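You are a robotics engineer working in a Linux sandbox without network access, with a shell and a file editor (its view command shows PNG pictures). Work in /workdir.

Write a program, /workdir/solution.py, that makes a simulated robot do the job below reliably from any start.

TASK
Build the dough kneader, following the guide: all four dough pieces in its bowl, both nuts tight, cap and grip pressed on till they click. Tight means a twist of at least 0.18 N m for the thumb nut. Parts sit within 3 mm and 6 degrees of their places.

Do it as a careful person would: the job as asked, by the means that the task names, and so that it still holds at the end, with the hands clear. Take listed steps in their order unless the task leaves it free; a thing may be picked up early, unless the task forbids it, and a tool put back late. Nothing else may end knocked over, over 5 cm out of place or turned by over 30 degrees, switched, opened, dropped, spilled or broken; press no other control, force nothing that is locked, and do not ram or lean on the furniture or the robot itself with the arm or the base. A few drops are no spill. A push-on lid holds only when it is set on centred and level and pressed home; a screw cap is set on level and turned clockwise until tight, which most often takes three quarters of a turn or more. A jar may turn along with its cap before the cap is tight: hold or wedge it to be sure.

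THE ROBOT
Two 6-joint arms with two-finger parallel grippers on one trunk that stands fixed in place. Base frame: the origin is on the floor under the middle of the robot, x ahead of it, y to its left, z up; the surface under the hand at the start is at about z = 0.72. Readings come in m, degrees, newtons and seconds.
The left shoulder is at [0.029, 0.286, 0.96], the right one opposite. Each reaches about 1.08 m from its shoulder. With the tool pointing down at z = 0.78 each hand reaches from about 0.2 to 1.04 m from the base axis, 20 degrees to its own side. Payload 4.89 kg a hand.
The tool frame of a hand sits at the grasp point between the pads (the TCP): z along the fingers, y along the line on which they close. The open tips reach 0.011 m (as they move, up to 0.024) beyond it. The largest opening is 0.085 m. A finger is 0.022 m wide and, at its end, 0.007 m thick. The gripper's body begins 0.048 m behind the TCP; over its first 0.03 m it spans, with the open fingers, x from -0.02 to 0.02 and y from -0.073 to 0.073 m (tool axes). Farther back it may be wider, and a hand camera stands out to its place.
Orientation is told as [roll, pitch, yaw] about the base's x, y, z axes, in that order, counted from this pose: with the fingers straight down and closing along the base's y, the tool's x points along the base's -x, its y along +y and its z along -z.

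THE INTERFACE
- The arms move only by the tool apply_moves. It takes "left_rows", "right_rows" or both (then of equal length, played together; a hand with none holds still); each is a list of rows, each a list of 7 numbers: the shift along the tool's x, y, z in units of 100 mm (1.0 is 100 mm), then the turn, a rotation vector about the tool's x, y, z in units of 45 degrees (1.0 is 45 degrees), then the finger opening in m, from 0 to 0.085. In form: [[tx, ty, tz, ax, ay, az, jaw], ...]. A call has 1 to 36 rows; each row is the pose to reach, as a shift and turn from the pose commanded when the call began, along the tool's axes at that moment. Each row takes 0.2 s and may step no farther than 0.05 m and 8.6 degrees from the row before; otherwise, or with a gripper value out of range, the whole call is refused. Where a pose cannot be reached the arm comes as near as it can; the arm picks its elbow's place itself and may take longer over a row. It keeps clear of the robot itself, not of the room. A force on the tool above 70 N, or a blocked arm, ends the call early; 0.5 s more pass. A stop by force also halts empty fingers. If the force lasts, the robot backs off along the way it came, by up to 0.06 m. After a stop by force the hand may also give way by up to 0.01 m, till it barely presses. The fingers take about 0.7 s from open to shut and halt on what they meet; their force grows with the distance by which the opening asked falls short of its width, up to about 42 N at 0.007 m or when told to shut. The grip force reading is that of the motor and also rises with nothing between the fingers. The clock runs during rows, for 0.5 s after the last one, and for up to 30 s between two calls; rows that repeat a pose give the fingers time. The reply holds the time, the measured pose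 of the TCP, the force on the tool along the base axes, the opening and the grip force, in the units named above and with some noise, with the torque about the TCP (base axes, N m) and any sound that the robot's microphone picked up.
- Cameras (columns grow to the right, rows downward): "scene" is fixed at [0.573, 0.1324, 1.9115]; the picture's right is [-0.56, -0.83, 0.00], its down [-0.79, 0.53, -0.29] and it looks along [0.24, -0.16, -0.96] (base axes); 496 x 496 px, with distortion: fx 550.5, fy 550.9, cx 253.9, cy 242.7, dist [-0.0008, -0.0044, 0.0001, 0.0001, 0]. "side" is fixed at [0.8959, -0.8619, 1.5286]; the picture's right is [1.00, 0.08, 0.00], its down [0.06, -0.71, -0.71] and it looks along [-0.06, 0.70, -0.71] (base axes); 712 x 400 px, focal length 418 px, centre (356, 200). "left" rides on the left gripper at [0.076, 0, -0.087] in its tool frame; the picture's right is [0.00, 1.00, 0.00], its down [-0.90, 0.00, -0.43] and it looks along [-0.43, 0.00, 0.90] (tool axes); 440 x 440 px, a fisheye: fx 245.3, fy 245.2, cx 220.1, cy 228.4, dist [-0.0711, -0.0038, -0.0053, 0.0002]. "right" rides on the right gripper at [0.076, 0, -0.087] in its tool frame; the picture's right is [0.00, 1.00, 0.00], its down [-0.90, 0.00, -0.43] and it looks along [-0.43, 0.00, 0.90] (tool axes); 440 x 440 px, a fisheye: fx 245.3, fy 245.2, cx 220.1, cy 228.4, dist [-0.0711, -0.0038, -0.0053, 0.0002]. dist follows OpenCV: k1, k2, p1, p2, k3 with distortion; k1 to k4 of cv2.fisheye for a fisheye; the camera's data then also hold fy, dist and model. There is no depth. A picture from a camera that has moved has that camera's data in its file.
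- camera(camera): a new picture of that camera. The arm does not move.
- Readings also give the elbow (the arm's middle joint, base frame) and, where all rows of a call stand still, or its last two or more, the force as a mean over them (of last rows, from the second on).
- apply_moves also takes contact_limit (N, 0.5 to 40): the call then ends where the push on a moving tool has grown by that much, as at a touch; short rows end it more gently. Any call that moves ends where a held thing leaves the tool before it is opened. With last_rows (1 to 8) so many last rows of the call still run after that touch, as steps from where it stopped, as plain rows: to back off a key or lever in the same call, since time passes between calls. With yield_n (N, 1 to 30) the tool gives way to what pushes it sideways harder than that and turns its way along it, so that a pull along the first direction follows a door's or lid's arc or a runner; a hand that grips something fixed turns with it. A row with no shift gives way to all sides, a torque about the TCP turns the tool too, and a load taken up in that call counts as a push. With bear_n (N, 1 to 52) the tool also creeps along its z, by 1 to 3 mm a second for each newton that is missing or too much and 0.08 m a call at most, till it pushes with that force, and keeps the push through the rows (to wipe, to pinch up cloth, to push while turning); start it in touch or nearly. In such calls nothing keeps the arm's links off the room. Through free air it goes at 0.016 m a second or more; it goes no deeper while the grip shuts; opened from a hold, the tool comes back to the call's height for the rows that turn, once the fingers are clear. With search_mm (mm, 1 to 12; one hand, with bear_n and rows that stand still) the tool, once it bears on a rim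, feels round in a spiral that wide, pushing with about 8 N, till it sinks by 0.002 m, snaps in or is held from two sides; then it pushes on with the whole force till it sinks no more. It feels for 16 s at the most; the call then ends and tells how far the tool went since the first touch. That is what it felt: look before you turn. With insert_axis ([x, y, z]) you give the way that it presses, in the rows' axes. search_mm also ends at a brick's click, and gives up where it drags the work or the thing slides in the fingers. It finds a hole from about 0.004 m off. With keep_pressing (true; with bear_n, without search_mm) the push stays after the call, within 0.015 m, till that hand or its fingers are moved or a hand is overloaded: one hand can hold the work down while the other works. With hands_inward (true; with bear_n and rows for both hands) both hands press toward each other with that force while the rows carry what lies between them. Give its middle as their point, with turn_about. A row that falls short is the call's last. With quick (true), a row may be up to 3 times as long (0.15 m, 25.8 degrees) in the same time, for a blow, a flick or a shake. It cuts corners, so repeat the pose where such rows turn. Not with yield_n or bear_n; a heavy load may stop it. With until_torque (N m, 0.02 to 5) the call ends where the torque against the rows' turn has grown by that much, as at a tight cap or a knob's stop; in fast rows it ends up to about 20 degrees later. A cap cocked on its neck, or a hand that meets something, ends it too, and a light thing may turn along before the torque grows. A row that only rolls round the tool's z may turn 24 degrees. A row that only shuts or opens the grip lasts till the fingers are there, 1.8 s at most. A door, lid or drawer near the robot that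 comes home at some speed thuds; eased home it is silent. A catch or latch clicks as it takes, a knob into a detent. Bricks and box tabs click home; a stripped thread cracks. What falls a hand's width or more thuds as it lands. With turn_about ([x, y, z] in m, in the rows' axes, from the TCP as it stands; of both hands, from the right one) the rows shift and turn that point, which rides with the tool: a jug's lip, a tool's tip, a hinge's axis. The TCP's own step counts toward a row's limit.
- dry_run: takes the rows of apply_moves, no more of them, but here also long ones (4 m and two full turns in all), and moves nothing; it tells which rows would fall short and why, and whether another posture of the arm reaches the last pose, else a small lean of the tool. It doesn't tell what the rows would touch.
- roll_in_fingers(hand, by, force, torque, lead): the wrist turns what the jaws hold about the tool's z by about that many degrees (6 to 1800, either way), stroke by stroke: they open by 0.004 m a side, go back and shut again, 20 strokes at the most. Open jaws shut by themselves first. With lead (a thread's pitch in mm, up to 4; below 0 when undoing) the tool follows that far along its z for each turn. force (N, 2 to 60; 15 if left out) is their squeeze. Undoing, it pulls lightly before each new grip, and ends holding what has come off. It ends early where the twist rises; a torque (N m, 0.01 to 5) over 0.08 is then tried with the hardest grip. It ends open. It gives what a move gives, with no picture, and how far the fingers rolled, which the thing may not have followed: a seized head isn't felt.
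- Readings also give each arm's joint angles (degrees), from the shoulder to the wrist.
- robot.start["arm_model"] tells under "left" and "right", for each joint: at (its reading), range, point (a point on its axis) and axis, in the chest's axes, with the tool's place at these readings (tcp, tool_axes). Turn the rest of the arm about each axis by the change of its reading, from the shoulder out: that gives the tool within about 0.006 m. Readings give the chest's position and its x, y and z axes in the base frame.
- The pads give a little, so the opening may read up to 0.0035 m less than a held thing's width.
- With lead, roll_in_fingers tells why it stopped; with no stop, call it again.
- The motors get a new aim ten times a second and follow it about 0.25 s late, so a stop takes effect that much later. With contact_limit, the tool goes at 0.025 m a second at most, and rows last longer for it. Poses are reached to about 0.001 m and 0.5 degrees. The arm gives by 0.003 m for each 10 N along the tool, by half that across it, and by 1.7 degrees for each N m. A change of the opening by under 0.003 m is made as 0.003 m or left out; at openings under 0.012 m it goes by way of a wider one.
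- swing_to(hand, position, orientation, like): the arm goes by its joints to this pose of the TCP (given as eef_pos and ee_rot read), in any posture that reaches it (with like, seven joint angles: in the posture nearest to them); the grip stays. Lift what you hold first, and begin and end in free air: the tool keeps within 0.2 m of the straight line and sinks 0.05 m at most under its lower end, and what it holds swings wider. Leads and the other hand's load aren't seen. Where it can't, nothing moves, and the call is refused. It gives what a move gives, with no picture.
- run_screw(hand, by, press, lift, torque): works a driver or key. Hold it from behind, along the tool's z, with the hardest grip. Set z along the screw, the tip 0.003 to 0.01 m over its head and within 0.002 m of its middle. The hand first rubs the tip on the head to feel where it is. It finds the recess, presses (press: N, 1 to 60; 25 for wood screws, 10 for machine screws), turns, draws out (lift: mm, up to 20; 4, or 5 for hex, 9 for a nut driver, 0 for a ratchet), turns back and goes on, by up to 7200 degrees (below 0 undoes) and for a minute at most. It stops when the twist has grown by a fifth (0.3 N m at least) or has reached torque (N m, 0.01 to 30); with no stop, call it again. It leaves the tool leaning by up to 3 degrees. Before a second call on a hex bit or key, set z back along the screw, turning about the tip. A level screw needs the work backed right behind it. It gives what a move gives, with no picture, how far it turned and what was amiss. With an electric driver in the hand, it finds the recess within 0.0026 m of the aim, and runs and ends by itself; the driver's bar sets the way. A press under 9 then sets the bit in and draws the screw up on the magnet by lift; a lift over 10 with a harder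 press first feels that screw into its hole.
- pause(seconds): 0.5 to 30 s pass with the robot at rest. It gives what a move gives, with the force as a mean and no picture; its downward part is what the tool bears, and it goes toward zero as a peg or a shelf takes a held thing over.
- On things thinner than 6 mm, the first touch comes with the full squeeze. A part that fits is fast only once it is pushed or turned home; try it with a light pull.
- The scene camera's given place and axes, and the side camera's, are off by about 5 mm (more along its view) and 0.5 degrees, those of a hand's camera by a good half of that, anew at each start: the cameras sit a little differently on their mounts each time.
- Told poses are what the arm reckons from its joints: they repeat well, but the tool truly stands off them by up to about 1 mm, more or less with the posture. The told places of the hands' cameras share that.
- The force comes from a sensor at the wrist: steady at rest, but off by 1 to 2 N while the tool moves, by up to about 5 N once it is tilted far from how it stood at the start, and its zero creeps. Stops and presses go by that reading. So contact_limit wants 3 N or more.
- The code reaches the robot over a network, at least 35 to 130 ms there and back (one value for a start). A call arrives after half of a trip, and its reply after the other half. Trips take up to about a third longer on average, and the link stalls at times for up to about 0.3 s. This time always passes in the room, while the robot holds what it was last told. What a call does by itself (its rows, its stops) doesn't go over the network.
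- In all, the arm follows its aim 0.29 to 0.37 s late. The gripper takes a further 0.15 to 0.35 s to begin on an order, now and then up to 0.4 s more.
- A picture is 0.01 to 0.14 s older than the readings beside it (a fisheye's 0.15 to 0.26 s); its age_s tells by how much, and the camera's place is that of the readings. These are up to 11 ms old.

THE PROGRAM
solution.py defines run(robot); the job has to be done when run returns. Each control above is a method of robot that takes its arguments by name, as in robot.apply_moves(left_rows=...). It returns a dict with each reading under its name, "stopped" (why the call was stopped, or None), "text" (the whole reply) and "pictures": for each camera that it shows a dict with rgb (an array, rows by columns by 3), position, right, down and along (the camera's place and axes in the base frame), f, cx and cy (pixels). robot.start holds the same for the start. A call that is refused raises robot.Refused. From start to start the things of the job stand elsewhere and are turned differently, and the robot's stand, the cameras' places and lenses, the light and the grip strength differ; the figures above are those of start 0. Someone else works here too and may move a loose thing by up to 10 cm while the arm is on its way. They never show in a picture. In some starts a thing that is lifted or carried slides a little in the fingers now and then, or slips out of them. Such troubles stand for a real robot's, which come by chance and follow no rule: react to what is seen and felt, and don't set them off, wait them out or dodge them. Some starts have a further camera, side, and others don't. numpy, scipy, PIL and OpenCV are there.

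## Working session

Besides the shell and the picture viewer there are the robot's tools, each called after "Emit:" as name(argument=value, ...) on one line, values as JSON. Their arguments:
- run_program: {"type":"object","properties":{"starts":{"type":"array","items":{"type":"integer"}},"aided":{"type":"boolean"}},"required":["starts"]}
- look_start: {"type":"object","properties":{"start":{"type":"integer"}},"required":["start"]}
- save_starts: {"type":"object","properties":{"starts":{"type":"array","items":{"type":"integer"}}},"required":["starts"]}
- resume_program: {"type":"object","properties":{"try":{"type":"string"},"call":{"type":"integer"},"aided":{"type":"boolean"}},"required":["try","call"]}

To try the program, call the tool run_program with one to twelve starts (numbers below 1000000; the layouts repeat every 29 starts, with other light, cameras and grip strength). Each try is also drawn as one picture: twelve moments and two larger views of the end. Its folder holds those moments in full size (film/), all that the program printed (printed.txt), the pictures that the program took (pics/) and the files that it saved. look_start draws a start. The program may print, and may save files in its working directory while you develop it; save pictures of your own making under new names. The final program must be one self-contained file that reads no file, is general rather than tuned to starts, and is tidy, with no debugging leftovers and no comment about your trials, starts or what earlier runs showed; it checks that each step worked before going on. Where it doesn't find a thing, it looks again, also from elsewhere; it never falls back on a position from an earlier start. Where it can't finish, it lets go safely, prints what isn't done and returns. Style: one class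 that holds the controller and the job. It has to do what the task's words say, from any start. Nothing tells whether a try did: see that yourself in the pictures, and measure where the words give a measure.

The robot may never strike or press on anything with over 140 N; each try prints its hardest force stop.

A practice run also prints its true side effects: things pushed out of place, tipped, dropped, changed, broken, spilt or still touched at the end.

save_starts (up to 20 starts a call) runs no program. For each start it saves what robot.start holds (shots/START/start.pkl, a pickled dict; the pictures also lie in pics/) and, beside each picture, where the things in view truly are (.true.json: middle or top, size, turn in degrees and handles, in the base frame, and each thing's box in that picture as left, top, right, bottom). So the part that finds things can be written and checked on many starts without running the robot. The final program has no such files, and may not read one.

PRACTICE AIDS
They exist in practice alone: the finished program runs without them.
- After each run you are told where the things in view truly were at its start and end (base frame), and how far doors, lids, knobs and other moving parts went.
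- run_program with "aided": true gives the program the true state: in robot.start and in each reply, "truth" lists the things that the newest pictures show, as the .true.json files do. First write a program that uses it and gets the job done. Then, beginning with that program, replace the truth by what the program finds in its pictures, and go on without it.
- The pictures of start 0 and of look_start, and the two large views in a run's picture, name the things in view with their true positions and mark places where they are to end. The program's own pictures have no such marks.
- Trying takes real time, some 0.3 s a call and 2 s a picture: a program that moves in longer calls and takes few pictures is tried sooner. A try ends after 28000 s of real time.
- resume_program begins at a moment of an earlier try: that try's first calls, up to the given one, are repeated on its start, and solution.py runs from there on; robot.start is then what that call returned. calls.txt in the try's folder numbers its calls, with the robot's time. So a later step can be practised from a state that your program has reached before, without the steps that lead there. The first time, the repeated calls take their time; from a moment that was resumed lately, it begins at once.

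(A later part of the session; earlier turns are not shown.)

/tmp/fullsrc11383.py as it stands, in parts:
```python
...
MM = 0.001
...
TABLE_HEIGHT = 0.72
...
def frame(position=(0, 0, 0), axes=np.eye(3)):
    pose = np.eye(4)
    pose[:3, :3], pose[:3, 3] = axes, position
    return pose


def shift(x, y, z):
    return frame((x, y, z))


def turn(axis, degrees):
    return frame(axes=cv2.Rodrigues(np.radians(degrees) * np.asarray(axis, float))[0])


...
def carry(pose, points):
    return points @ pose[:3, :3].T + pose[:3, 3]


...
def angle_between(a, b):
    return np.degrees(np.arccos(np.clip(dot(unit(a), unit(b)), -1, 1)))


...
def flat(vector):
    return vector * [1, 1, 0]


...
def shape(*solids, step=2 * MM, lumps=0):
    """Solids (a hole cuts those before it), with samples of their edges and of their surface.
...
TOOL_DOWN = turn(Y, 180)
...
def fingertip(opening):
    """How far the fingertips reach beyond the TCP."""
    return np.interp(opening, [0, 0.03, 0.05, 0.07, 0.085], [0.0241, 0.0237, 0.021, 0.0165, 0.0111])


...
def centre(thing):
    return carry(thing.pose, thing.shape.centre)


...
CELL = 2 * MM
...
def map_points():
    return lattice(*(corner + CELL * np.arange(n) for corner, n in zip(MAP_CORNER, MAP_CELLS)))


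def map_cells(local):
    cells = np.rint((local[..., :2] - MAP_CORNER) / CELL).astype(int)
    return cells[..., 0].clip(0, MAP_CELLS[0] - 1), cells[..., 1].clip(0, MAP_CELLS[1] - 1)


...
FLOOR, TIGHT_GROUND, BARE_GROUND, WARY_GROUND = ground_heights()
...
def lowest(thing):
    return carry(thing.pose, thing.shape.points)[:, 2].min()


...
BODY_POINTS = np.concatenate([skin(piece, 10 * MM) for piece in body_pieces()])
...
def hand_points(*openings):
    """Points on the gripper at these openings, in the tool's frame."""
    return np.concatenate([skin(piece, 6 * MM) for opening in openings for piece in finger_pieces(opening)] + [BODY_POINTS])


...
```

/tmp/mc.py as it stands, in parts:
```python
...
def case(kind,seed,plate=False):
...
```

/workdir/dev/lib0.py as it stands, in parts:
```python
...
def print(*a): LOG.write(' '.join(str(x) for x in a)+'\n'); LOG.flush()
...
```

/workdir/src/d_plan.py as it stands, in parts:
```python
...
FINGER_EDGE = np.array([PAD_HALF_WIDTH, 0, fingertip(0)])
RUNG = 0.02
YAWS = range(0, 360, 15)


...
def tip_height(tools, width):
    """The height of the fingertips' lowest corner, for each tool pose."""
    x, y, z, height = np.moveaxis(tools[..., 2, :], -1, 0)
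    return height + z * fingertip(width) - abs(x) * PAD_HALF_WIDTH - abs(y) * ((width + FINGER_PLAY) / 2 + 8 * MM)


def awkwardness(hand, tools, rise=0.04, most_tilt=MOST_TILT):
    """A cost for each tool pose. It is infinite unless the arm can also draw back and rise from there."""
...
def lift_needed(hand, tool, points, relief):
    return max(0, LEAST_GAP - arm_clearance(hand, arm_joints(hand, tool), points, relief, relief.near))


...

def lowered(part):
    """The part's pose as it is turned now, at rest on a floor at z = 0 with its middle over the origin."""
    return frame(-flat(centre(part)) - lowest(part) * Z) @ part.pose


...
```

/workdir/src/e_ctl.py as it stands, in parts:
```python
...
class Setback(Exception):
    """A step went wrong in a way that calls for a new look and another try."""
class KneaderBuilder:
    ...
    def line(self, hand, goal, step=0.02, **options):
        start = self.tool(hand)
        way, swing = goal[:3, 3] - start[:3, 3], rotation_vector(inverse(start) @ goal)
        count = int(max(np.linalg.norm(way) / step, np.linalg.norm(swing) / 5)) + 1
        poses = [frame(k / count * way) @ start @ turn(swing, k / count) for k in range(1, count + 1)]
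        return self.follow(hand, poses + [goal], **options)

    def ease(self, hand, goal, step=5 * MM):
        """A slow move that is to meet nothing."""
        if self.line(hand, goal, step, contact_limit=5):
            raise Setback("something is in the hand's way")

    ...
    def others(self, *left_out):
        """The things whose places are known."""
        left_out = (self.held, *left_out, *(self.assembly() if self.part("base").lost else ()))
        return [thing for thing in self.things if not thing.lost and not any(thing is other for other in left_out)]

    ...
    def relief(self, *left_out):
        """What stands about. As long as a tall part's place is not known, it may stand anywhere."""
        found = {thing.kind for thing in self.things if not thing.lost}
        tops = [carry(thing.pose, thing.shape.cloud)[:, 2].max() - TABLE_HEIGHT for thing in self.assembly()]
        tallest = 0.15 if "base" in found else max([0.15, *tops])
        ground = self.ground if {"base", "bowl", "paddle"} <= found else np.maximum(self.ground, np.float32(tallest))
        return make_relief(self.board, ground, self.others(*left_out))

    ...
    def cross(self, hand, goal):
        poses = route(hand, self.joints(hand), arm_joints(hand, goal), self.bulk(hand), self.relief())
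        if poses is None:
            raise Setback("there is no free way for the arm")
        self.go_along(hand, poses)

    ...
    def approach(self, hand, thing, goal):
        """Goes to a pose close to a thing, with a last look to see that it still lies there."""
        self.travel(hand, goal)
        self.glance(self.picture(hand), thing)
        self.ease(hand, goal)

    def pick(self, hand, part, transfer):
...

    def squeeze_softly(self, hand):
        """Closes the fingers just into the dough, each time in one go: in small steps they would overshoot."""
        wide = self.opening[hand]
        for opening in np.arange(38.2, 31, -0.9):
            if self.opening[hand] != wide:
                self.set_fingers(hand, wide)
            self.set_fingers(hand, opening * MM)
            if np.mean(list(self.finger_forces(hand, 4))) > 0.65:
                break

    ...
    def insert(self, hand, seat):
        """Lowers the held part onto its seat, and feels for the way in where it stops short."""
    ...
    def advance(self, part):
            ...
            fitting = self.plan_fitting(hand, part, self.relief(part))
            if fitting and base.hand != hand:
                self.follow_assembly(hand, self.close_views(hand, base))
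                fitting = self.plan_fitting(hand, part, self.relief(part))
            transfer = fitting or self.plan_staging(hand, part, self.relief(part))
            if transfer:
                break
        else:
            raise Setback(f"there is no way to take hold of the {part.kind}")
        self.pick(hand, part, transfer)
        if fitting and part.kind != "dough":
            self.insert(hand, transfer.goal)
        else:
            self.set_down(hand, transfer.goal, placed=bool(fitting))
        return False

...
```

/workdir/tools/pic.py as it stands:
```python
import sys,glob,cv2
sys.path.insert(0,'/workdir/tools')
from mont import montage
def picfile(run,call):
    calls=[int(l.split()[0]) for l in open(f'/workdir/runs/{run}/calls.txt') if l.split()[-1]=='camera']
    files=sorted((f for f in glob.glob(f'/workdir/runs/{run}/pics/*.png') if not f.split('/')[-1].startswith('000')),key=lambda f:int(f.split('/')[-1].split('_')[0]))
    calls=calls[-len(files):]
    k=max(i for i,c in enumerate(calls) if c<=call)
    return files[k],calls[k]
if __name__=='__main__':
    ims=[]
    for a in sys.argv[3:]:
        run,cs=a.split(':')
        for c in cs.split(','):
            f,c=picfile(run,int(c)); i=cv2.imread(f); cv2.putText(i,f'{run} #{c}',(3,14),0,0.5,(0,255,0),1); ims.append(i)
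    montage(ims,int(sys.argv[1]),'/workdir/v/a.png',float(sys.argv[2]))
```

```bash
cd /workdir && python - <<'EOF'
def rep(a,b):
    global s
    assert s.count(a)==1,(a,s.count(a))
    s=s.replace(a,b)
p='src/d_plan.py'; s=open(p).read()
rep('''def lowered(part):''','''def plan_shove(hand, part, others, relief):
    """A pose for the shut fingers behind a part that lies in a corner, and the push that gets it out; or None.

    The fingers may reach under what overhangs, so they are tried against the things' own shapes, not the relief.
    """
    floor, body, points = lowest(part), carry(part.pose, part.shape.cloud), hand_points(0)
    fingers, upper = points[points[:, 2] > -0.04], body[body[:, 2] > floor + 5 * MM][::4]
    obstacles, itself = cKDTree(np.concatenate([carry(thing.pose, thing.shape.cloud) for thing in others])), cKDTree(body)
    room = cv2.distanceTransform((relief.exact < FLOOR + MM).astype(np.uint8), cv2.DIST_L2, 5) * CELL
    if floor > TABLE_HEIGHT + 0.035:
        return None

    def gap(tree, cloud):
        return tree.query(cloud, distance_upper_bound=0.01)[0].min()

    def along(push):
        return np.linspace(0, 1, int(np.linalg.norm(push) / 0.008) + 2)[:, None] * push

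    def out_in_the_open(push):
        cells = map_cells(carry(relief.to_board, upper + push))
        return room[cells].min() > 0.03 and map_points()[cells][:, 0].min() > -0.28

    def free(tool, push):
        back = tool @ shift(0, 0, -SHOVE_STANDOFF)
        reaching = (carry(frame(offset) @ tool @ shift(0, 0, -depth), fingers) for depth in (0, 0.015) for offset in along(push))
        return (all(gap(obstacles, cloud) > 4 * MM for cloud in reaching)
                and not any(lift_needed(hand, frame(offset) @ pose, bulk, relief)
                            for offset in along(push)[::2] for pose, bulk in ((tool, BODY_POINTS), (back, points))))

    leans = np.array([turn(Z, way) @ turn(Y, tilt) @ turn(Z, yaw) @ TOOL_DOWN @ shift(0, 0, -fingertip(0))
                      for tilt in (0, 20, 35, 50, 62) for way in (YAWS if tilt else (0,)) for yaw in range(0, 360, 45)])
    leans[:, 2, 3] += floor + 2 * MM - tip_height(leans, 0)
    tools, choices = frame(flat(centre(part))) @ leans, []
    costs = awkwardness(hand, tools, most_tilt=65) + np.random.default_rng().random(len(tools))
    for way in (turn(Z, yaw)[:3, 0] for yaw in YAWS):
        push = next((length * way for length in np.arange(0.03, 0.2, 0.01) if out_in_the_open(length * way)), None)
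        if push is not None and gap(obstacles, upper + along(push)[:, None]) > min(gap(obstacles, upper), 3 * MM) - 1.5 * MM:
            wedging = 4 * np.maximum(-tools[:, :3, 2] @ way, 0)
            choices += [(cost + 30 * np.linalg.norm(push) + abs(aside) / (3 * MM), k, way, aside, push)
                        for k, cost in enumerate(costs + wedging) if cost < np.inf for aside in (0, -5 * MM, 5 * MM)]
    for _, k, way, aside, push in sorted(choices, key=lambda choice: choice[0])[:20000]:
        behind = (body - centre(part)) @ -way
        starts = (frame(aside * np.cross(Z, way) - (behind.max() + more) * way) @ tools[k] for more in np.arange(12, 40, 4) * MM)
        tool = next((start for start in starts if gap(itself, carry(start, fingers)) > 4 * MM), None)
        if tool is not None:
            push = push + flat(tools[k][:3, 3] - tool[:3, 3]) @ way * way - (behind.max() + 0.008) * way
            if free(tool, push):
                return SimpleNamespace(tool=tool, push=push)
    return None


def lowered(part):''')
rep('''RUNG = 0.02
''','''RUNG = 0.02
SHOVE_STANDOFF = 0.04
''')
open(p,'w').write(s)
p='src/e_ctl.py'; s=open(p).read()
rep('''    def squeeze_softly(self, hand):''','''    def shove(self, hand, part):
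        """Pushes a part that cannot be gripped where it lies out into the open."""
        plan = not part.placed and plan_shove(hand, part, self.others(part), self.relief(part))
        if not plan:
            raise Setback(f"there is no way to take hold of the {part.kind}")
        self.opening[hand] = 0.0
        self.approach(hand, part, plan.tool @ shift(0, 0, -SHOVE_STANDOFF))
        self.ease(hand, plan.tool, 4 * MM)
        self.line(hand, frame(plan.push) @ plan.tool, 4 * MM, contact_limit=4)
        self.line(hand, self.tool(hand) @ shift(0, 0, -SHOVE_STANDOFF), 0.007)
        part.pose, part.lost = frame(plan.push) @ part.pose, True

    def squeeze_softly(self, hand):''')
rep('''        else:
            raise Setback(f"there is no way to take hold of the {part.kind}")
        self.pick(hand, part, transfer)''','''        else:
            self.ground = BARE_GROUND
            self.shove(hand, part)
            return False
        self.pick(hand, part, transfer)''')
open(p,'w').write(s)
EOF
cat > /tmp/mc2.py <<'EOF'
import sys; sys.path.insert(0,'/tmp')
import mc; from mc import *
mc.PLATE=0.0179
def one(a):
    b,part,u=case(*a); b.ground=BARE_GROUND; t=time.time()
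    p=plan_shove(part.hand,part,b.others(part),b.relief(part))
    return a[1],p and (round(np.linalg.norm(p.push)*1000),round(angle_between(p.tool[:3,2],-Z))),round(time.time()-t)
if __name__=='__main__':
    with Pool(2) as P:
        for kind,plate,seeds in (('grip',False,[6,9,17]),('cap',False,[6,7,8,9,14,15,16,19,24,27]),('bush',False,[1,14]),('nut',False,[1,9,14,21]),('grip',True,[0,1,2,5,6,7,8,9]),('cap',True,[0,1,2,3,5,6,7,8]),('bush',True,[0,1,3,4,6,9])):
            print(kind,plate,P.map(one,[(kind,s,plate) for s in seeds]),flush=True)
EOF
timeout 560 python /tmp/mc2.py
```

```text
grip False [(6, (94, 20), 11), (9, (58, 35), 8), (17, None, 6)]
cap False [(6, (108, 20), 6), (7, (178, 20), 11), (8, (88, 20), 5), (9, (44, 35), 7), (14, None, 8), (15, (68, 20), 1), (16, (88, 35), 5), (19, (114, 50), 19), (24, None, 18), (27, (114, 20), 4)]
bush False [(1, None, 3), (14, None, 3)]
nut False [(1, (38, 35), 0), (9, (98, 20), 2), (14, (162, 35), 4), (21, None, 3)]
grip True [(0, None, 33), (1, None, 14), (2, (92, 35), 3), (5, None, 10), (6, (98, 35), 5), (7, None, 22), (8, None, 13), (9, None, 23)]
cap True [(0, None, 27), (1, None, 15), (2, (88, 35), 2), (3, (102, 35), 4), (5, None, 15), (6, (102, 35), 5), (7, None, 20), (8, (102, 50), 21)]
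bush True [(0, (82, 35), 2), (1, None, 13), (3, (118, 35), 13), (4, (84, 35), 3), (6, (108, 35), 4), (9, None, 18)]
```

```bash
cd /workdir && ls && wc -l src/* && cat tools/build.sh && cat tools/mk.py && cat tools/offl.py && cat dev/z_dev.py
```

```text
dev
pics
runs
shots
solution.py
src
start0
tools
v
   300 src/a_geom.py
   241 src/b_vis.py
    95 src/c_map.py
   311 src/d_find.py
   300 src/d_plan.py
   961 src/e_ctl.py
  2208 total
#!/bin/bash
cd /workdir
if [ "$1" = final ]; then cat src/*.py > solution.py; else cat src/*.py dev/z_dev.py > solution.py; fi
python -m py_compile solution.py && rm -rf __pycache__ && wc -l solution.py
"""mk.py RUN CALL [extra.py]: solution.py that resumes from the state saved at that call."""
import sys,pickle,base64,glob
run,call=sys.argv[1],int(sys.argv[2])
f=open(f'/workdir/runs/{run}/states.pkl','rb'); S=None
while True:
    try: s=pickle.load(f)
    except EOFError: break
    if s[0]['n']==call: S=s
assert S
src=''.join(open(p).read() for p in sorted(glob.glob('/workdir/src/*.py')))+open('/workdir/dev/z_dev.py').read()
src=src.replace('RESUME = None','RESUME = '+repr(base64.b64encode(pickle.dumps(S)).decode()))
for e in sys.argv[3:]: src+='\n\n'+open(e).read()
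open('/workdir/solution.py','w').write(src); compile(src,'s','exec'); print('ok')
"""Offline builder on the recorded pictures of a final-build run."""
import sys; sys.path.insert(0,'/workdir/tools')
from full import *
from pic import picfile
def cam_calls(run): return [int(l.split()[0]) for l in open(f'/workdir/runs/{run}/calls.txt') if l.split()[-1]=='camera']
def get_view(run,call,mounts,w=0.085):
    f,c=picfile(run,call); assert c==call,(c,call)
    p=json.load(open(f[:-3]+'json')); p['rgb']=np.ascontiguousarray(cv2.imread(f)[:,:,::-1]); hand=f.split('_')[-1][:-4]
    for k in ('position','right','down','along'): p[k]=np.array(p[k])
    if hand not in HANDS: return make_view(p)
    cam=frame(p['position'],np.stack([p[k] for k in ('right','down','along')],1))
    a=np.radians(CAMERA_PITCH); rel=frame(CAMERA_PLACE,np.array([[0,1,0],[-np.cos(a),0,-np.sin(a)],[-np.sin(a),0,np.cos(a)]]).T)
    return make_view(p,cam@inverse(rel),w,mounts[hand])
def builder(run):
    b=KneaderBuilder(SimpleNamespace(start={})); C=cam_calls(run)
    n=next(i for i,c in enumerate(C) if c!=i+1)
    b.board=find_board([get_view(run,c,b.mounts) for c in C[:n]],[])
    views=b.first_views=[get_view(run,c,b.mounts) for c in C[n:n+20]]
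    fit(b.board,views,(12,8,5),freedom=SLIDING)
    for mount in b.mounts.values():
        own=[v for v in views if v.mount is mount]
        if own: calibrate(make_thing('board',b.board.pose),own,(8,5,3,2,1.5,1))
    fit(b.board,views,(3,2,1),freedom=SLIDING)
    return b
def assemble(b,x,y,yaw,upto,tilt=0,crank=0,z=None):
    base=b.part('base'); base.pose=frame([x,y,0.729])@turn(Z,yaw)@turn(Y,tilt)
    if z: base.pose=shift(*(np.array([x,y,z])-centre(base)))@base.pose
    base.lost=False; base.done=True
    for k in GUIDE_ORDER[:GUIDE_ORDER.index(upto)+1]:
        for i,t in enumerate(b.parts(k)):
            if k=='dough': t.pose=base.pose@turn(Z,45+90*i)@shift(0.039,0,0.024)
            elif k=='crank': t.pose=b.seats(t)[crank]
            else: t.pose=b.seats(t)[0]
            t.lost=False; t.placed=t.done=True


import pickle, time, traceback, base64, os
NAMES = {'kneader base': 'base', 'kneader bowl': 'bowl', 'dough paddle': 'paddle', 'dough piece': 'dough', 'cross bar': 'bar',
         'brass bush': 'bush', 'crank arm': 'crank', 'thumb nut': 'nut', 'red cap': 'cap', 'wooden grip': 'grip'}
LOG = open('log.txt', 'w')
def log(*a): LOG.write(' '.join(str(x) for x in a) + '\n'); LOG.flush()
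def mm(v): return '[' + ' '.join(f'{x * 1000:.1f}' for x in v) + ']'
_fit = fit
FITS = [None]
DROPS, SEED, NEAR = {}, 0, False
def fit(thing, views, widths=(6, 3, 1.5, 1), *a, **k):
    before = thing.pose
    out = _fit(thing, views, widths, *a, **k)
    if FITS[0] and not (FITS[0] == 'follow_assembly' and len(widths) == 3 and widths[0] == 2 and out.match > 0.42):
        ch = inverse(before) @ out.pose
        log('     fit', FITS[0], thing.kind, f'match {out.match:.2f} score {out.score:.0f} moved', mm(centre(out) - carry(before, out.shape.centre)),
            'rot', np.round(rotation_vector(ch), 1))
    return out


_upon = search_upon
def search_upon(*a):
    out = _upon(*a); log('  upon', out.kind, f'{out.match:.2f} {out.score:.0f}', mm(centre(out)), f'lean {lean(out.pose):.0f}'); return out


class Dev(KneaderBuilder):
    def __init__(self, robot):
        super().__init__(robot)
        self.n = 0; self.truth = []; self.t0 = time.process_time(); self.quiet = False; self.pics = 0
        self.note_truth(robot.start)
        self.rng = np.random.default_rng(int(SEED or np.asarray(robot.start['pictures']['scene']['rgb']).sum()) if DROPS else 0)
        self.drops = [k for k, p in DROPS.items() if self.rng.random() < p]

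    def note_truth(self, reply):
        for t in reply.get('truth') or []:
            if t['name'] in NAMES:
                k, c = NAMES[t['name']], np.array(t['centre'])
                same = [u for u in self.truth if u[0] == k]
                near = min(same, key=lambda u: np.linalg.norm(u[1] - c), default=None)
                if near is None or (np.linalg.norm(near[1] - c) > 0.015 and len(same) < SEARCH_ORDER.count(k)):
                    self.truth.append([k, c, t]); continue
                d = np.linalg.norm(near[1] - c)
                if d > 0.0025 and not (self.held and self.held.kind == k) and not (k in ('dough', 'nut') and d > 0.015):
                    log('     TRUTH moved', k, mm(c - near[1]), 'to', mm(c), t['yaw'], t['tilt'])
                if not (k in ('dough', 'nut') and d > 0.015): near[1:] = c, t
        if reply.get('truth'): self.latest = reply['truth']

    def versus(self, kind, pose):
        c = carry(pose, SHAPES[kind].centre)
        T = [t for t in getattr(self, 'latest', []) if NAMES.get(t['name']) == kind]
        if not T: return f'at {mm(c)} lean {lean(pose):.1f}'
        t = min(T, key=lambda t: np.linalg.norm(t['centre'] - c))
        return f"at {mm(c)} lean {lean(pose):.1f} yaw {heading(pose[:3, 0]):.0f} | minus truth {mm(c - t['centre'])} tilt {t['tilt']} yaw {t['yaw']}"

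    def call(self, control, **arguments):
        self.n += 1
        key = self.active + '_rows'
        if control == 'apply_moves' and self.held and self.quiet and self.held.kind in self.drops and len(arguments.get(key, ())) >= (4 if NEAR else 8):
            tool, mid = self.tool(self.active), centre(self.part('base'))
            ks = [k for k in range(1, len(arguments[key]) - (2 if NEAR else 3)) if all((np.linalg.norm(flat(carry(tool, 0.1 * np.array(r[:3])) - mid)) < 0.13) if NEAR else (np.linalg.norm(flat(carry(tool, 0.1 * np.array(r[:3])) - mid)) > 0.17) for r in arguments[key][k:k + 3])]
            if ks:
                self.drops.remove(self.held.kind)
                k = int(self.rng.choice(ks))
                arguments[key] = [r[:6] + [r[6] if i < k else min(0.085, self.pinch_width + 0.02)] for i, r in enumerate(arguments[key][:k + 3])]
                log('  PRACTICE DROP', self.held.kind, 'row', k)
                reply = super().call(control, **arguments); self.note_truth(reply); self.n += 1
                return super().call(control, **{key: [[0.0] * 6 + [0.0]] * 5})
        reply = super().call(control, **arguments)
        self.note_truth(reply)
        if control == 'camera':
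            self.pics += 1
            h = arguments['camera']
            if h not in HANDS or self.board is None: return reply
            with open('views.pkl', 'ab') as f:
                pickle.dump(dict(n=self.n, hand=h, tool=self.tool(h), w=self.width(h), mount=self.mounts[h].pose, tag=FITS[0], truth=reply.get('truth'),
                                 p={k: v for k, v in reply['pictures'][h].items() if k != 'rgb'}, held=self.held and self.held.kind, in_hand=self.in_hand,
                                 board=self.board.pose, things=[(t.kind, t.pose, t.placed, t.lost, t is self.held) for t in self.things]), f)
            if not self.quiet: log('   #', self.n, 'camera')
            return reply
        hand = arguments.get('hand') or ('left' if 'left_rows' in arguments else 'right')
        extra = ' | '.join(l for l in reply['text'].split('\n') if not l.startswith(('left_', 'right_', 'chest', 'time_s', 'left joints', 'right joints', 'stopped', 'truth', 'stops so far')))
        if not self.quiet or reply['stopped'] or extra.strip():
            o = {k: (len(v) if k.endswith('rows') else v) for k, v in arguments.items() if k != 'insert_axis'}
            r = reply
            log('   #', self.n, f"{r['time_s']:.0f}s", ' '.join(f'{k.replace("_rows", "")}={v}' for k, v in o.items()), mm(r[hand + '_eef_pos']), r[hand + '_ee_rot'], 'F', r[hand + '_ft_force'],
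                'T', r[hand + '_torque'], f"w {r[hand + '_gripper_width'] * 1000:.1f} f {r[hand + '_finger_force']}", ('STOP ' + r['stopped'][:150]) if r['stopped'] else '', extra[:200])
        return reply

    def go_along(self, hand, goal):
        q, self.quiet = self.quiet, True
        try: super().go_along(hand, goal)
        finally: self.quiet = q

    def close_views(self, *a, **k):
        q, self.quiet = self.quiet, True
        try: return super().close_views(*a, **k)
        finally: self.quiet = q; log('   views till #', self.n)

    def high_views(self, *a, **k):
        q, self.quiet = self.quiet, True
        try: return super().high_views(*a, **k)
        finally: self.quiet = q; log('   high views till #', self.n)

    def find_parts(self):
        return getattr(self, 'resumed', False) or super().find_parts()

    def take_stock(self, views):
        super().take_stock(views)
        for t in self.things: log('  found', t.kind, f'{t.match:.2f}', mm(centre(t)), f'{lean(t.pose):.0f}', 'LOST' * bool(t.lost))

    def inspect(self, hand, thing):
        ok = super().inspect(hand, thing)
        log('  inspect', hand, thing.kind, 'placed' if thing.placed else '', ok, f'{thing.match:.2f}', self.versus(thing.kind, thing.pose))
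        return ok

    def follow_paddle(self, views, pieces):
        super().follow_paddle(views, pieces); log('  paddle', self.versus('paddle', self.part('paddle').pose))

    def in_place(self, part):
        ok = super().in_place(part)
        if part.placed or ok: log('  in_place', part.kind, ok, '' if part.kind == 'dough' else np.round(np.array(self.misfit(part)) * [1000, 1000, 1], 1), f'turn {self.off_line(part.pose):.1f}' * (part.kind in LENGTHWISE), 'fast', part.fast)
        return ok

    def persist(self, step, *arguments):
        def logged(*a):
            name = step.__name__ + ' ' + ' '.join(x.kind for x in a if hasattr(x, 'kind'))
            log(f"== {name} call {self.n} t {self.readings['time_s']:.0f} cpu {time.process_time() - self.t0:.0f} pics {self.pics}")
            self.save()
            try: return step(*a)
            except Setback as e:
                log('  SETBACK', e); raise
            except Exception:
                log(traceback.format_exc()); raise
        return super().persist(logged, *arguments)

    def save(self):
        def plain(t): return {k: v for k, v in vars(t).items() if k != 'shape'}
        if self.board is None: return
        state = {k: v for k, v in vars(self).items() if k in ('opening', 'mounts', 'parked', 'active', 'in_hand', 'pinch_width', 'n')}
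        with open('states.pkl', 'ab') as f: pickle.dump((state, plain(self.board), [plain(t) for t in self.things]), f)

    def restore(self, blob):
        state, board, things = pickle.loads(base64.b64decode(blob))
        vars(self).update(state); self.resumed = True
        def rich(d):
            t = make_thing(d['kind'], d['pose']); vars(t).update(d); return t
        self.board, self.things = rich(board), [rich(t) for t in things]


def _wrap(name, fits=False, show=None):
    def method(self, *a, **k):
        log('  >', name, *[x.kind if hasattr(x, 'kind') else x for x in a if hasattr(x, 'kind') or isinstance(x, str)])
        old, FITS[0] = FITS[0], name if fits else None
        try: return getattr(KneaderBuilder, name)(self, *a, **k)
        finally:
            FITS[0] = old
            if show and self.held: log('     held', self.versus(self.held.kind, self.tool(self.active) @ self.in_hand))
    if hasattr(KneaderBuilder, name): setattr(Dev, name, method)

for _n in ('pick', 'insert', 'set_down', 'fasten', 'tighten', 'pull_base', 'let_go', 'press_home'): _wrap(_n)
for _n in ('glance', 'follow_assembly'): _wrap(_n, True)
for _n in ('count_dough', 'find_on_base', 'locate'): _wrap(_n)
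_wrap('check_hold', True, True)
RESUME = None


def run(robot):
    b = Dev(robot)
    if RESUME: b.restore(RESUME)
    try: b.run()
    except Exception:
        log(traceback.format_exc()); print(traceback.format_exc()[-600:])
    log(f"END call {b.n} t {b.readings['time_s']:.0f} cpu {time.process_time() - b.t0:.0f} pics {b.pics}")
```

```bash
cd /workdir && cat src/d_plan.py
```

```text
# ---------------------------------------------------------------- grasps and paths

def pinch(width, low, high, step=15, line=np.eye(4)):
    """Where a part is pinched, in mm: the width between the pads, and the stretch of a line that they may touch.

    That line is the z of the frame `line`. The part offers the pinch again every `step` degrees round its own z.
    """
    return SimpleNamespace(width=width * MM, low=low * MM, high=high * MM, step=step, line=line)


def end_pinch(length, radius, x=0):
    return pinch(length, -radius, radius, 360, shift(x * MM, 0, length / 2 * MM) @ turn(X, 90))


# A part is fitted by its first pinch. The others serve to turn it over or to draw it out of a corner.
PINCHES = {
    "bowl": [pinch(4, 54, 83, line=shift(0, 60.2 * MM, 0) @ turn(X, -16))],
    "paddle": [pinch(14, 85, 113), pinch(14, 45, 70)],
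    "dough": [pinch(38, 6, 28)],
    "bar": [pinch(40, 0, 12, 180), end_pinch(11.7, 20)],
    "nut": [pinch(27.5, 5, 18), end_pinch(18, 8)],
    "bush": [pinch(33.5, 11, 21), pinch(21, 0, 11), end_pinch(21, 10)],
    "crank": [pinch(26, 0, 14, 180), pinch(26, 0, 14, 360, shift(30 * MM, 0, 0)), end_pinch(14.1, 13, 25),
              *(pinch(6.8, 16, 35, 360, shift(CRANK_PIN_X * MM, 0, 0) @ turn(Z, yaw)) for yaw in range(0, 360, 45))],
    "cap": [pinch(21.6, 0, 11.7)],
    "grip": [pinch(26, 24, 40), end_pinch(43, 7)],
}
PAD_HALF_WIDTH, FINGER_PLAY, LEAST_GAP = 11 * MM, 12 * MM, 0.8 * MM
MOST_TILT = 50
ARM_GAP = 0.03
FINGER_EDGE = np.array([PAD_HALF_WIDTH, 0, fingertip(0)])
RUNG = 0.02
SHOVE_STANDOFF = 0.04
YAWS = range(0, 360, 15)


@functools.cache
def grasps(kind):
    """All ways to pinch a part: tool poses in its frame, widths, slants against its axis, and how poorly they hold."""
    found = []
    for rank, zone in enumerate(PINCHES[kind]):
        tip, gripper = fingertip(zone.width), hand_points(zone.width + 4 * MM, zone.width + FINGER_PLAY)
        gripper = np.concatenate([gripper + 1.5 * MM * (Z + side * X) for side in (-1, 1)])
        touched = np.arange(zone.low, zone.high, MM)[:, None] * Z
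        heights = [zone.low - 6 * MM, zone.low - 3 * MM, *np.linspace(zone.low, zone.high, 5), zone.high + 3 * MM, zone.high + 6 * MM]
        for slant, height, depth in itertools.product(np.arange(-180, 180, 7.5), heights, (3, 6, 10, 14)):
            pose = shift(0, 0, height) @ turn(Y, slant) @ TOOL_DOWN @ shift(0, 0, depth * MM - tip)
            x, _, z = carry(inverse(pose), touched).T
            covered = np.clip(np.minimum(tip - z, PAD_HALF_WIDTH - abs(x)) / (3 * MM), 0, 1).sum()
            if covered > 3 and not inside(SHAPES[kind].solids, carry(zone.line @ pose, gripper)).any():
                cost = 12 / covered + 0.01 * depth + 3 * (rank > 0)
                found += [(turn(Z, yaw) @ zone.line @ pose, zone.width, 180 if rank else abs(slant), cost)
                          for yaw in range(0, 360, zone.step)]
    return tuple(np.array(column) for column in zip(*found))


@functools.cache
def working_room(width):
    """Points of the room that the gripper takes as it comes up to a part, pinches it and draws back."""
    points = hand_points(width, width + FINGER_PLAY)
    return np.concatenate([points, points[::2] - 0.015 * Z, points[1::2] - 0.03 * Z])


def standoff(kind, grasp, width):
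    """How far the tool draws back from a grasp till its fingers are clear of the part."""
    x, y, z = carry(inverse(grasp), SHAPES[kind].cloud).T
    between = (abs(x) < 0.02) & (abs(y) < width / 2 + 0.02)
    return fingertip(width) - z[between].min() + 0.008


def tip_height(tools, width):
    """The height of the fingertips' lowest corner, for each tool pose."""
    x, y, z, height = np.moveaxis(tools[..., 2, :], -1, 0)
    return height + z * fingertip(width) - abs(x) * PAD_HALF_WIDTH - abs(y) * ((width + FINGER_PLAY) / 2 + 8 * MM)


def awkwardness(hand, tools, rise=0.04, most_tilt=MOST_TILT):
    """A cost for each tool pose. It is infinite unless the arm can also draw back and rise from there."""
    tilt = angle_between(tools[..., :3, 2], -Z)
    cost, upright = np.full(tilt.shape, np.inf), tilt < most_tilt
    joints = arm_joints(hand, np.stack([tools[upright], tools[upright] @ shift(0, 0, -0.04), shift(0, 0, rise) @ tools[upright]]))
    stretch = np.maximum(25 - joints[..., 2].min(0), 0) / 12
    cost[upright] = np.where(
        within_limits(joints).all(0), (tilt[upright] / 25) ** 2 + (joints[0, :, 5] / 170) ** 2 + stretch, np.inf)
    return cost


def stud_within_reach(hand, post, margin):
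    """Whether an upright tool can work over the post that has its foot here, and farther out by the margin."""
    tool = frame(post + 0.18 * Z + margin * unit(flat(post - arm_side(hand)[1]))) @ TOOL_DOWN
    return bool(arm_joints(hand, tool)[2] > JOINT_LIMITS[0, 2])


def lift_needed(hand, tool, points, relief):
    return max(0, LEAST_GAP - arm_clearance(hand, arm_joints(hand, tool), points, relief, relief.near))


def choose_transfer(hand, part, relief, goals, goal_costs=0, most_slant=180, most_gap=0, rise=0.04, suits=None):
    """The best grasp of the part and the pose to let it go in, or None. That pose may hang a gap over its goal.

    `suits`, if given, tells by its index whether a goal may be taken.
    """
    poses, widths, slants, costs = grasps(part.kind)
    picks = part.pose @ poses
    costs = costs + awkwardness(hand, picks)
    for earlier in part.tried:
        change = inverse(earlier) @ picks
        costs += 3 * ((np.linalg.norm(change[:, :3, 3], axis=1) < 0.02) & (abs(change[:, 1, 1]) > 0.94) & (change[:, 2, 2] > 0.97))
    usable = np.isfinite(costs) & (slants <= most_slant) & (tip_height(picks, widths) > lowest(part) + LEAST_GAP)
    poses, widths, picks, places = poses[usable], widths[usable], picks[usable], goals @ poses[usable, None]
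    floors = np.array([lowest(make_thing(part.kind, goal)) for goal in goals])
    gaps = np.maximum(floors + LEAST_GAP - tip_height(places, widths[:, None]), 0)
    totals = costs[usable, None] + goal_costs + awkwardness(hand, places, rise)
    totals += np.where(gaps > most_gap, np.inf, gaps / (2 * MM))
    lifts = {}

    def lift(tool, width):
        key = np.rint(tool * 1e4).astype(int).tobytes(), width
        if key not in lifts:
            lifts[key] = lift_needed(hand, tool, working_room(width), relief) if len(lifts) < 6000 else np.inf
        return lifts[key]

    order = np.argsort(totals, None)[:np.isfinite(totals).sum()]
    for g, p in zip(*np.unravel_index(order, totals.shape)):
        if lift(picks[g], widths[g]) == 0 and lift(places[g, p], widths[g]) <= most_gap and (not suits or suits(p)):
            goal = shift(0, 0, lift(places[g, p], widths[g])) @ goals[p]
            return SimpleNamespace(grasp=poses[g], width=widths[g], goal=goal)
    return None


def free_spots(relief, part, giver, taker, count=3):
    """Level places with room round them, where one hand can put the part down for the other, or for itself.

    Those that keep away from the table's front edge come first, and then those with the most room.
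    """
    def room_from(cells):
        return cv2.distanceTransform((~cells).astype(np.uint8), cv2.DIST_L2, 5) * CELL

    local = np.dstack([map_points(), FLOOR])
    points = carry(relief.board.pose, local)
    level = room_from(widened(FLOOR, CELL) != -widened(-FLOOR, CELL)) > part.shape.radius + 0.02
    room = room_from(relief.exact > FLOOR + MM) - part.shape.radius
    usable = level & (room > 0.02) & (local[..., 0] > -0.3) & (local[..., 0] < 0.15) & (abs(local[..., 1]) < 0.42)
    usable &= (reach_to(taker, points) < np.minimum(reach_to(OTHER[taker], points) - 0.03, 0.84)) & (reach_to(taker, points) > 0.5)
    merit = np.minimum(room, 0.13) + 3 * FLOOR - 0.3 * np.maximum(reach_to(giver, points) - 0.72, 0)

    def best(merits):
        spots, left = [], usable.copy()
        while left.any() and len(spots) < count:
            spots.append(points[left][merits[left].argmax()])
            left &= np.linalg.norm(points - spots[-1], axis=-1) > 0.08
        return spots

    return best(merit - 0.6 * np.maximum(-BOARD_SIZE[0] / 2 - local[..., 0], 0)) + best(merit)


def plan_shove(hand, part, others, relief):
    """A pose for the shut fingers behind a part that lies in a corner, and the push that gets it out; or None.

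    The fingers may reach under what overhangs, so they are tried against the things' own shapes, not the relief.
    """
    floor, body, points = lowest(part), carry(part.pose, part.shape.cloud), hand_points(0)
    fingers, upper = points[points[:, 2] > -0.04], body[body[:, 2] > floor + 5 * MM][::4]
    obstacles, itself = cKDTree(np.concatenate([carry(thing.pose, thing.shape.cloud) for thing in others])), cKDTree(body)
    room = cv2.distanceTransform((relief.exact < FLOOR + MM).astype(np.uint8), cv2.DIST_L2, 5) * CELL
    if floor > TABLE_HEIGHT + 0.035:
        return None

    def gap(tree, cloud):
        return tree.query(cloud, distance_upper_bound=0.01)[0].min()

    def along(push):
        return np.linspace(0, 1, int(np.linalg.norm(push) / 0.008) + 2)[:, None] * push

    def out_in_the_open(push):
        cells = map_cells(carry(relief.to_board, upper + push))
        return room[cells].min() > 0.03 and map_points()[cells][:, 0].min() > -0.28

    def free(tool, push):
        back = tool @ shift(0, 0, -SHOVE_STANDOFF)
        reaching = (carry(frame(offset) @ tool @ shift(0, 0, -depth), fingers) for depth in (0, 0.015) for offset in along(push))
        return (all(gap(obstacles, cloud) > 4 * MM for cloud in reaching)
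                and not any(lift_needed(hand, frame(offset) @ pose, bulk, relief)
                            for offset in along(push)[::2] for pose, bulk in ((tool, BODY_POINTS), (back, points))))

    leans = np.array([turn(Z, way) @ turn(Y, tilt) @ turn(Z, yaw) @ TOOL_DOWN @ shift(0, 0, -fingertip(0))
                      for tilt in (0, 20, 35, 50, 62) for way in (YAWS if tilt else (0,)) for yaw in range(0, 360, 45)])
    leans[:, 2, 3] += floor + 2 * MM - tip_height(leans, 0)
    tools, choices = frame(flat(centre(part))) @ leans, []
    costs = awkwardness(hand, tools, most_tilt=65) + np.random.default_rng().random(len(tools))
    for way in (turn(Z, yaw)[:3, 0] for yaw in YAWS):
        push = next((length * way for length in np.arange(0.03, 0.2, 0.01) if out_in_the_open(length * way)), None)
        if push is not None and gap(obstacles, upper + along(push)[:, None]) > min(gap(obstacles, upper), 3 * MM) - 1.5 * MM:
            wedging = 4 * np.maximum(-tools[:, :3, 2] @ way, 0)
            choices += [(cost + 30 * np.linalg.norm(push) + abs(aside) / (3 * MM), k, way, aside, push)
                        for k, cost in enumerate(costs + wedging) if cost < np.inf for aside in (0, -5 * MM, 5 * MM)]
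    for _, k, way, aside, push in sorted(choices, key=lambda choice: choice[0])[:20000]:
        behind = (body - centre(part)) @ -way
        starts = (frame(aside * np.cross(Z, way) - (behind.max() + more) * way) @ tools[k] for more in np.arange(12, 40, 4) * MM)
        tool = next((start for start in starts if gap(itself, carry(start, fingers)) > 4 * MM), None)
        if tool is not None:
            push = push + flat(tools[k][:3, 3] - tool[:3, 3]) @ way * way - (behind.max() + 0.008) * way
            if free(tool, push):
                return SimpleNamespace(tool=tool, push=push)
    return None


def lowered(part):
    """The part's pose as it is turned now, at rest on a floor at z = 0 with its middle over the origin."""
    return frame(-flat(centre(part)) - lowest(part) * Z) @ part.pose


def laid_out(spots, rest):
    return np.array([frame(spot) @ turn(Z, yaw) @ rest for spot in spots for yaw in YAWS])


def ladder(hand, joints):
    """The joints that bring the tool higher, rung by rung, and as much nearer to the shoulder as that takes."""
    tool, rungs = arm_pose(hand, joints)[0], [joints]
    inward = unit(flat(arm_side(hand)[1] - tool[:3, 3]))
    for height in np.arange(1, 15) * RUNG:
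        higher = arm_joints(hand, np.array([frame(height * Z + nearer * inward) @ tool for nearer in np.arange(0, 0.2, 0.004)]))
        higher[:, 5] = np.clip(higher[:, 5] + 360 * np.rint((joints[5] - higher[:, 5]) / 360), *JOINT_LIMITS[:, 5])
        rungs += list(higher[within_limits(higher)][:1])
    return rungs


def sweep(hand, start, goal):
    """Joint angles from the start to the goal, in steps that fit a row."""
    count = int(np.abs(goal - start).max() / 8) + 1
    while True:
        path = np.linspace(start, goal, count + 1)
        poses = [arm_pose(hand, joints)[0] for joints in path]
        steps = [inverse(a) @ b for a, b in zip(poses, poses[1:])]
        excess = max(max(np.linalg.norm(s[:3, 3]) / 0.045, np.linalg.norm(rotation_vector(s)) / 8) for s in steps)
        if excess <= 1:
            return list(path[1:])
        count = int(count * excess) + 1


def route(hand, start, end, points, relief):
    """Tool poses that lead up, across, and as far down over the end as keeps a wide berth; None if there are none."""
    def clearance(joints):
        return arm_clearance(hand, joints, points, relief, relief.far)

    sides = []
    for joints in (start, end):
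        rungs = ladder(hand, joints)
        free = next((k for k, rung in enumerate(rungs) if clearance(rung) > -MM), len(rungs) - 1)
        sides.append((rungs, free, carry(arm_pose(hand, rungs[free])[0], points)[:, 2].min()))
    (ups, _, _), (downs, last, _) = sides
    for level in min(side[2] for side in sides) + np.arange(20) * RUNG:
        up, over = (min(free + max(0, round((level - height) / RUNG)), len(rungs) - 1) for rungs, free, height in sides)
        if all(clearance(joints) > -2 * MM for joints in sweep(hand, ups[up], downs[over])):
            stops = ups[:up + 1] + [ups[up]] * (up > 0) + [downs[over]] * (over > last) + downs[last:over + 1][::-1]
            return [arm_pose(hand, joints)[0] for a, b in zip(stops, stops[1:]) for joints in sweep(hand, a, b)]
    return None


def viewpoints(hand, target, distance, points, relief, slants):
    """Free tool poses whose camera sees the target from this far, at these slants against the vertical."""
    found, aim = [], CAMERA_PITCH - 6
    sight = carry(turn(Y, -aim), Z)
    for azimuth, slant in itertools.product(range(-180, 180, 15), slants):
        tool = frame(target) @ turn(Z, azimuth) @ turn(Y, aim - slant) @ TOOL_DOWN @ frame(-distance * sight - CAMERA_PLACE)
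        joints = arm_joints(hand, tool)
        if within_limits(joints) and arm_clearance(hand, joints, points, relief, relief.far) > 0:
            found.append(SimpleNamespace(azimuth=azimuth, sight=tool[:3, :3] @ sight, tool=tool, joints=joints))
    return found


def press_aslant(hand, spot, relief):
    """Free tool poses whose shut fingertips bear with an edge on the spot, the handiest first."""
    tools = np.array([frame(spot) @ turn(Z, way) @ turn(Y, tilt) @ turn(Z, yaw) @ TOOL_DOWN @ frame(-edge)
                      for way in YAWS for tilt in (45, 55, 65, 75)
                      for yaw, edge in ((0, [-1, 0, 1] * FINGER_EDGE), (180, [1, 0, 1] * FINGER_EDGE))])
    costs = awkwardness(hand, tools, most_tilt=80)
    return [tools[k] for k in np.argsort(costs)[:np.isfinite(costs).sum()]
            if headroom(relief, relief.far, carry(tools[k], BODY_POINTS)) > 0
            and not lift_needed(hand, shift(0, 0, 6 * MM) @ tools[k], hand_points(0), relief)]


def reach_past(hand, start, tools, other_arm, relief):
    """A way for the shut fingers to come down to one of these poses, clear of the other arm; None if there is none."""
    points, tree = hand_points(0), cKDTree(other_arm)

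    def clear(poses):
        hulls = (arm_hull(hand, joints, points) for joints in arm_joints(hand, np.array(poses)))
        return all(np.isinf(tree.query(hull, distance_upper_bound=ARM_GAP)[0]).all() for hull in hulls)

    for tool in tools:
        over = shift(0, 0, 0.012) @ tool
        before = over @ shift(0, 0, -0.07)
        if within_limits(arm_joints(hand, before)) and clear([tool, over, before]):
            poses = route(hand, start, arm_joints(hand, before), points, relief)
            if poses and clear(poses):
                return SimpleNamespace(poses=poses, before=before, over=over, touch=tool)
    return None
```

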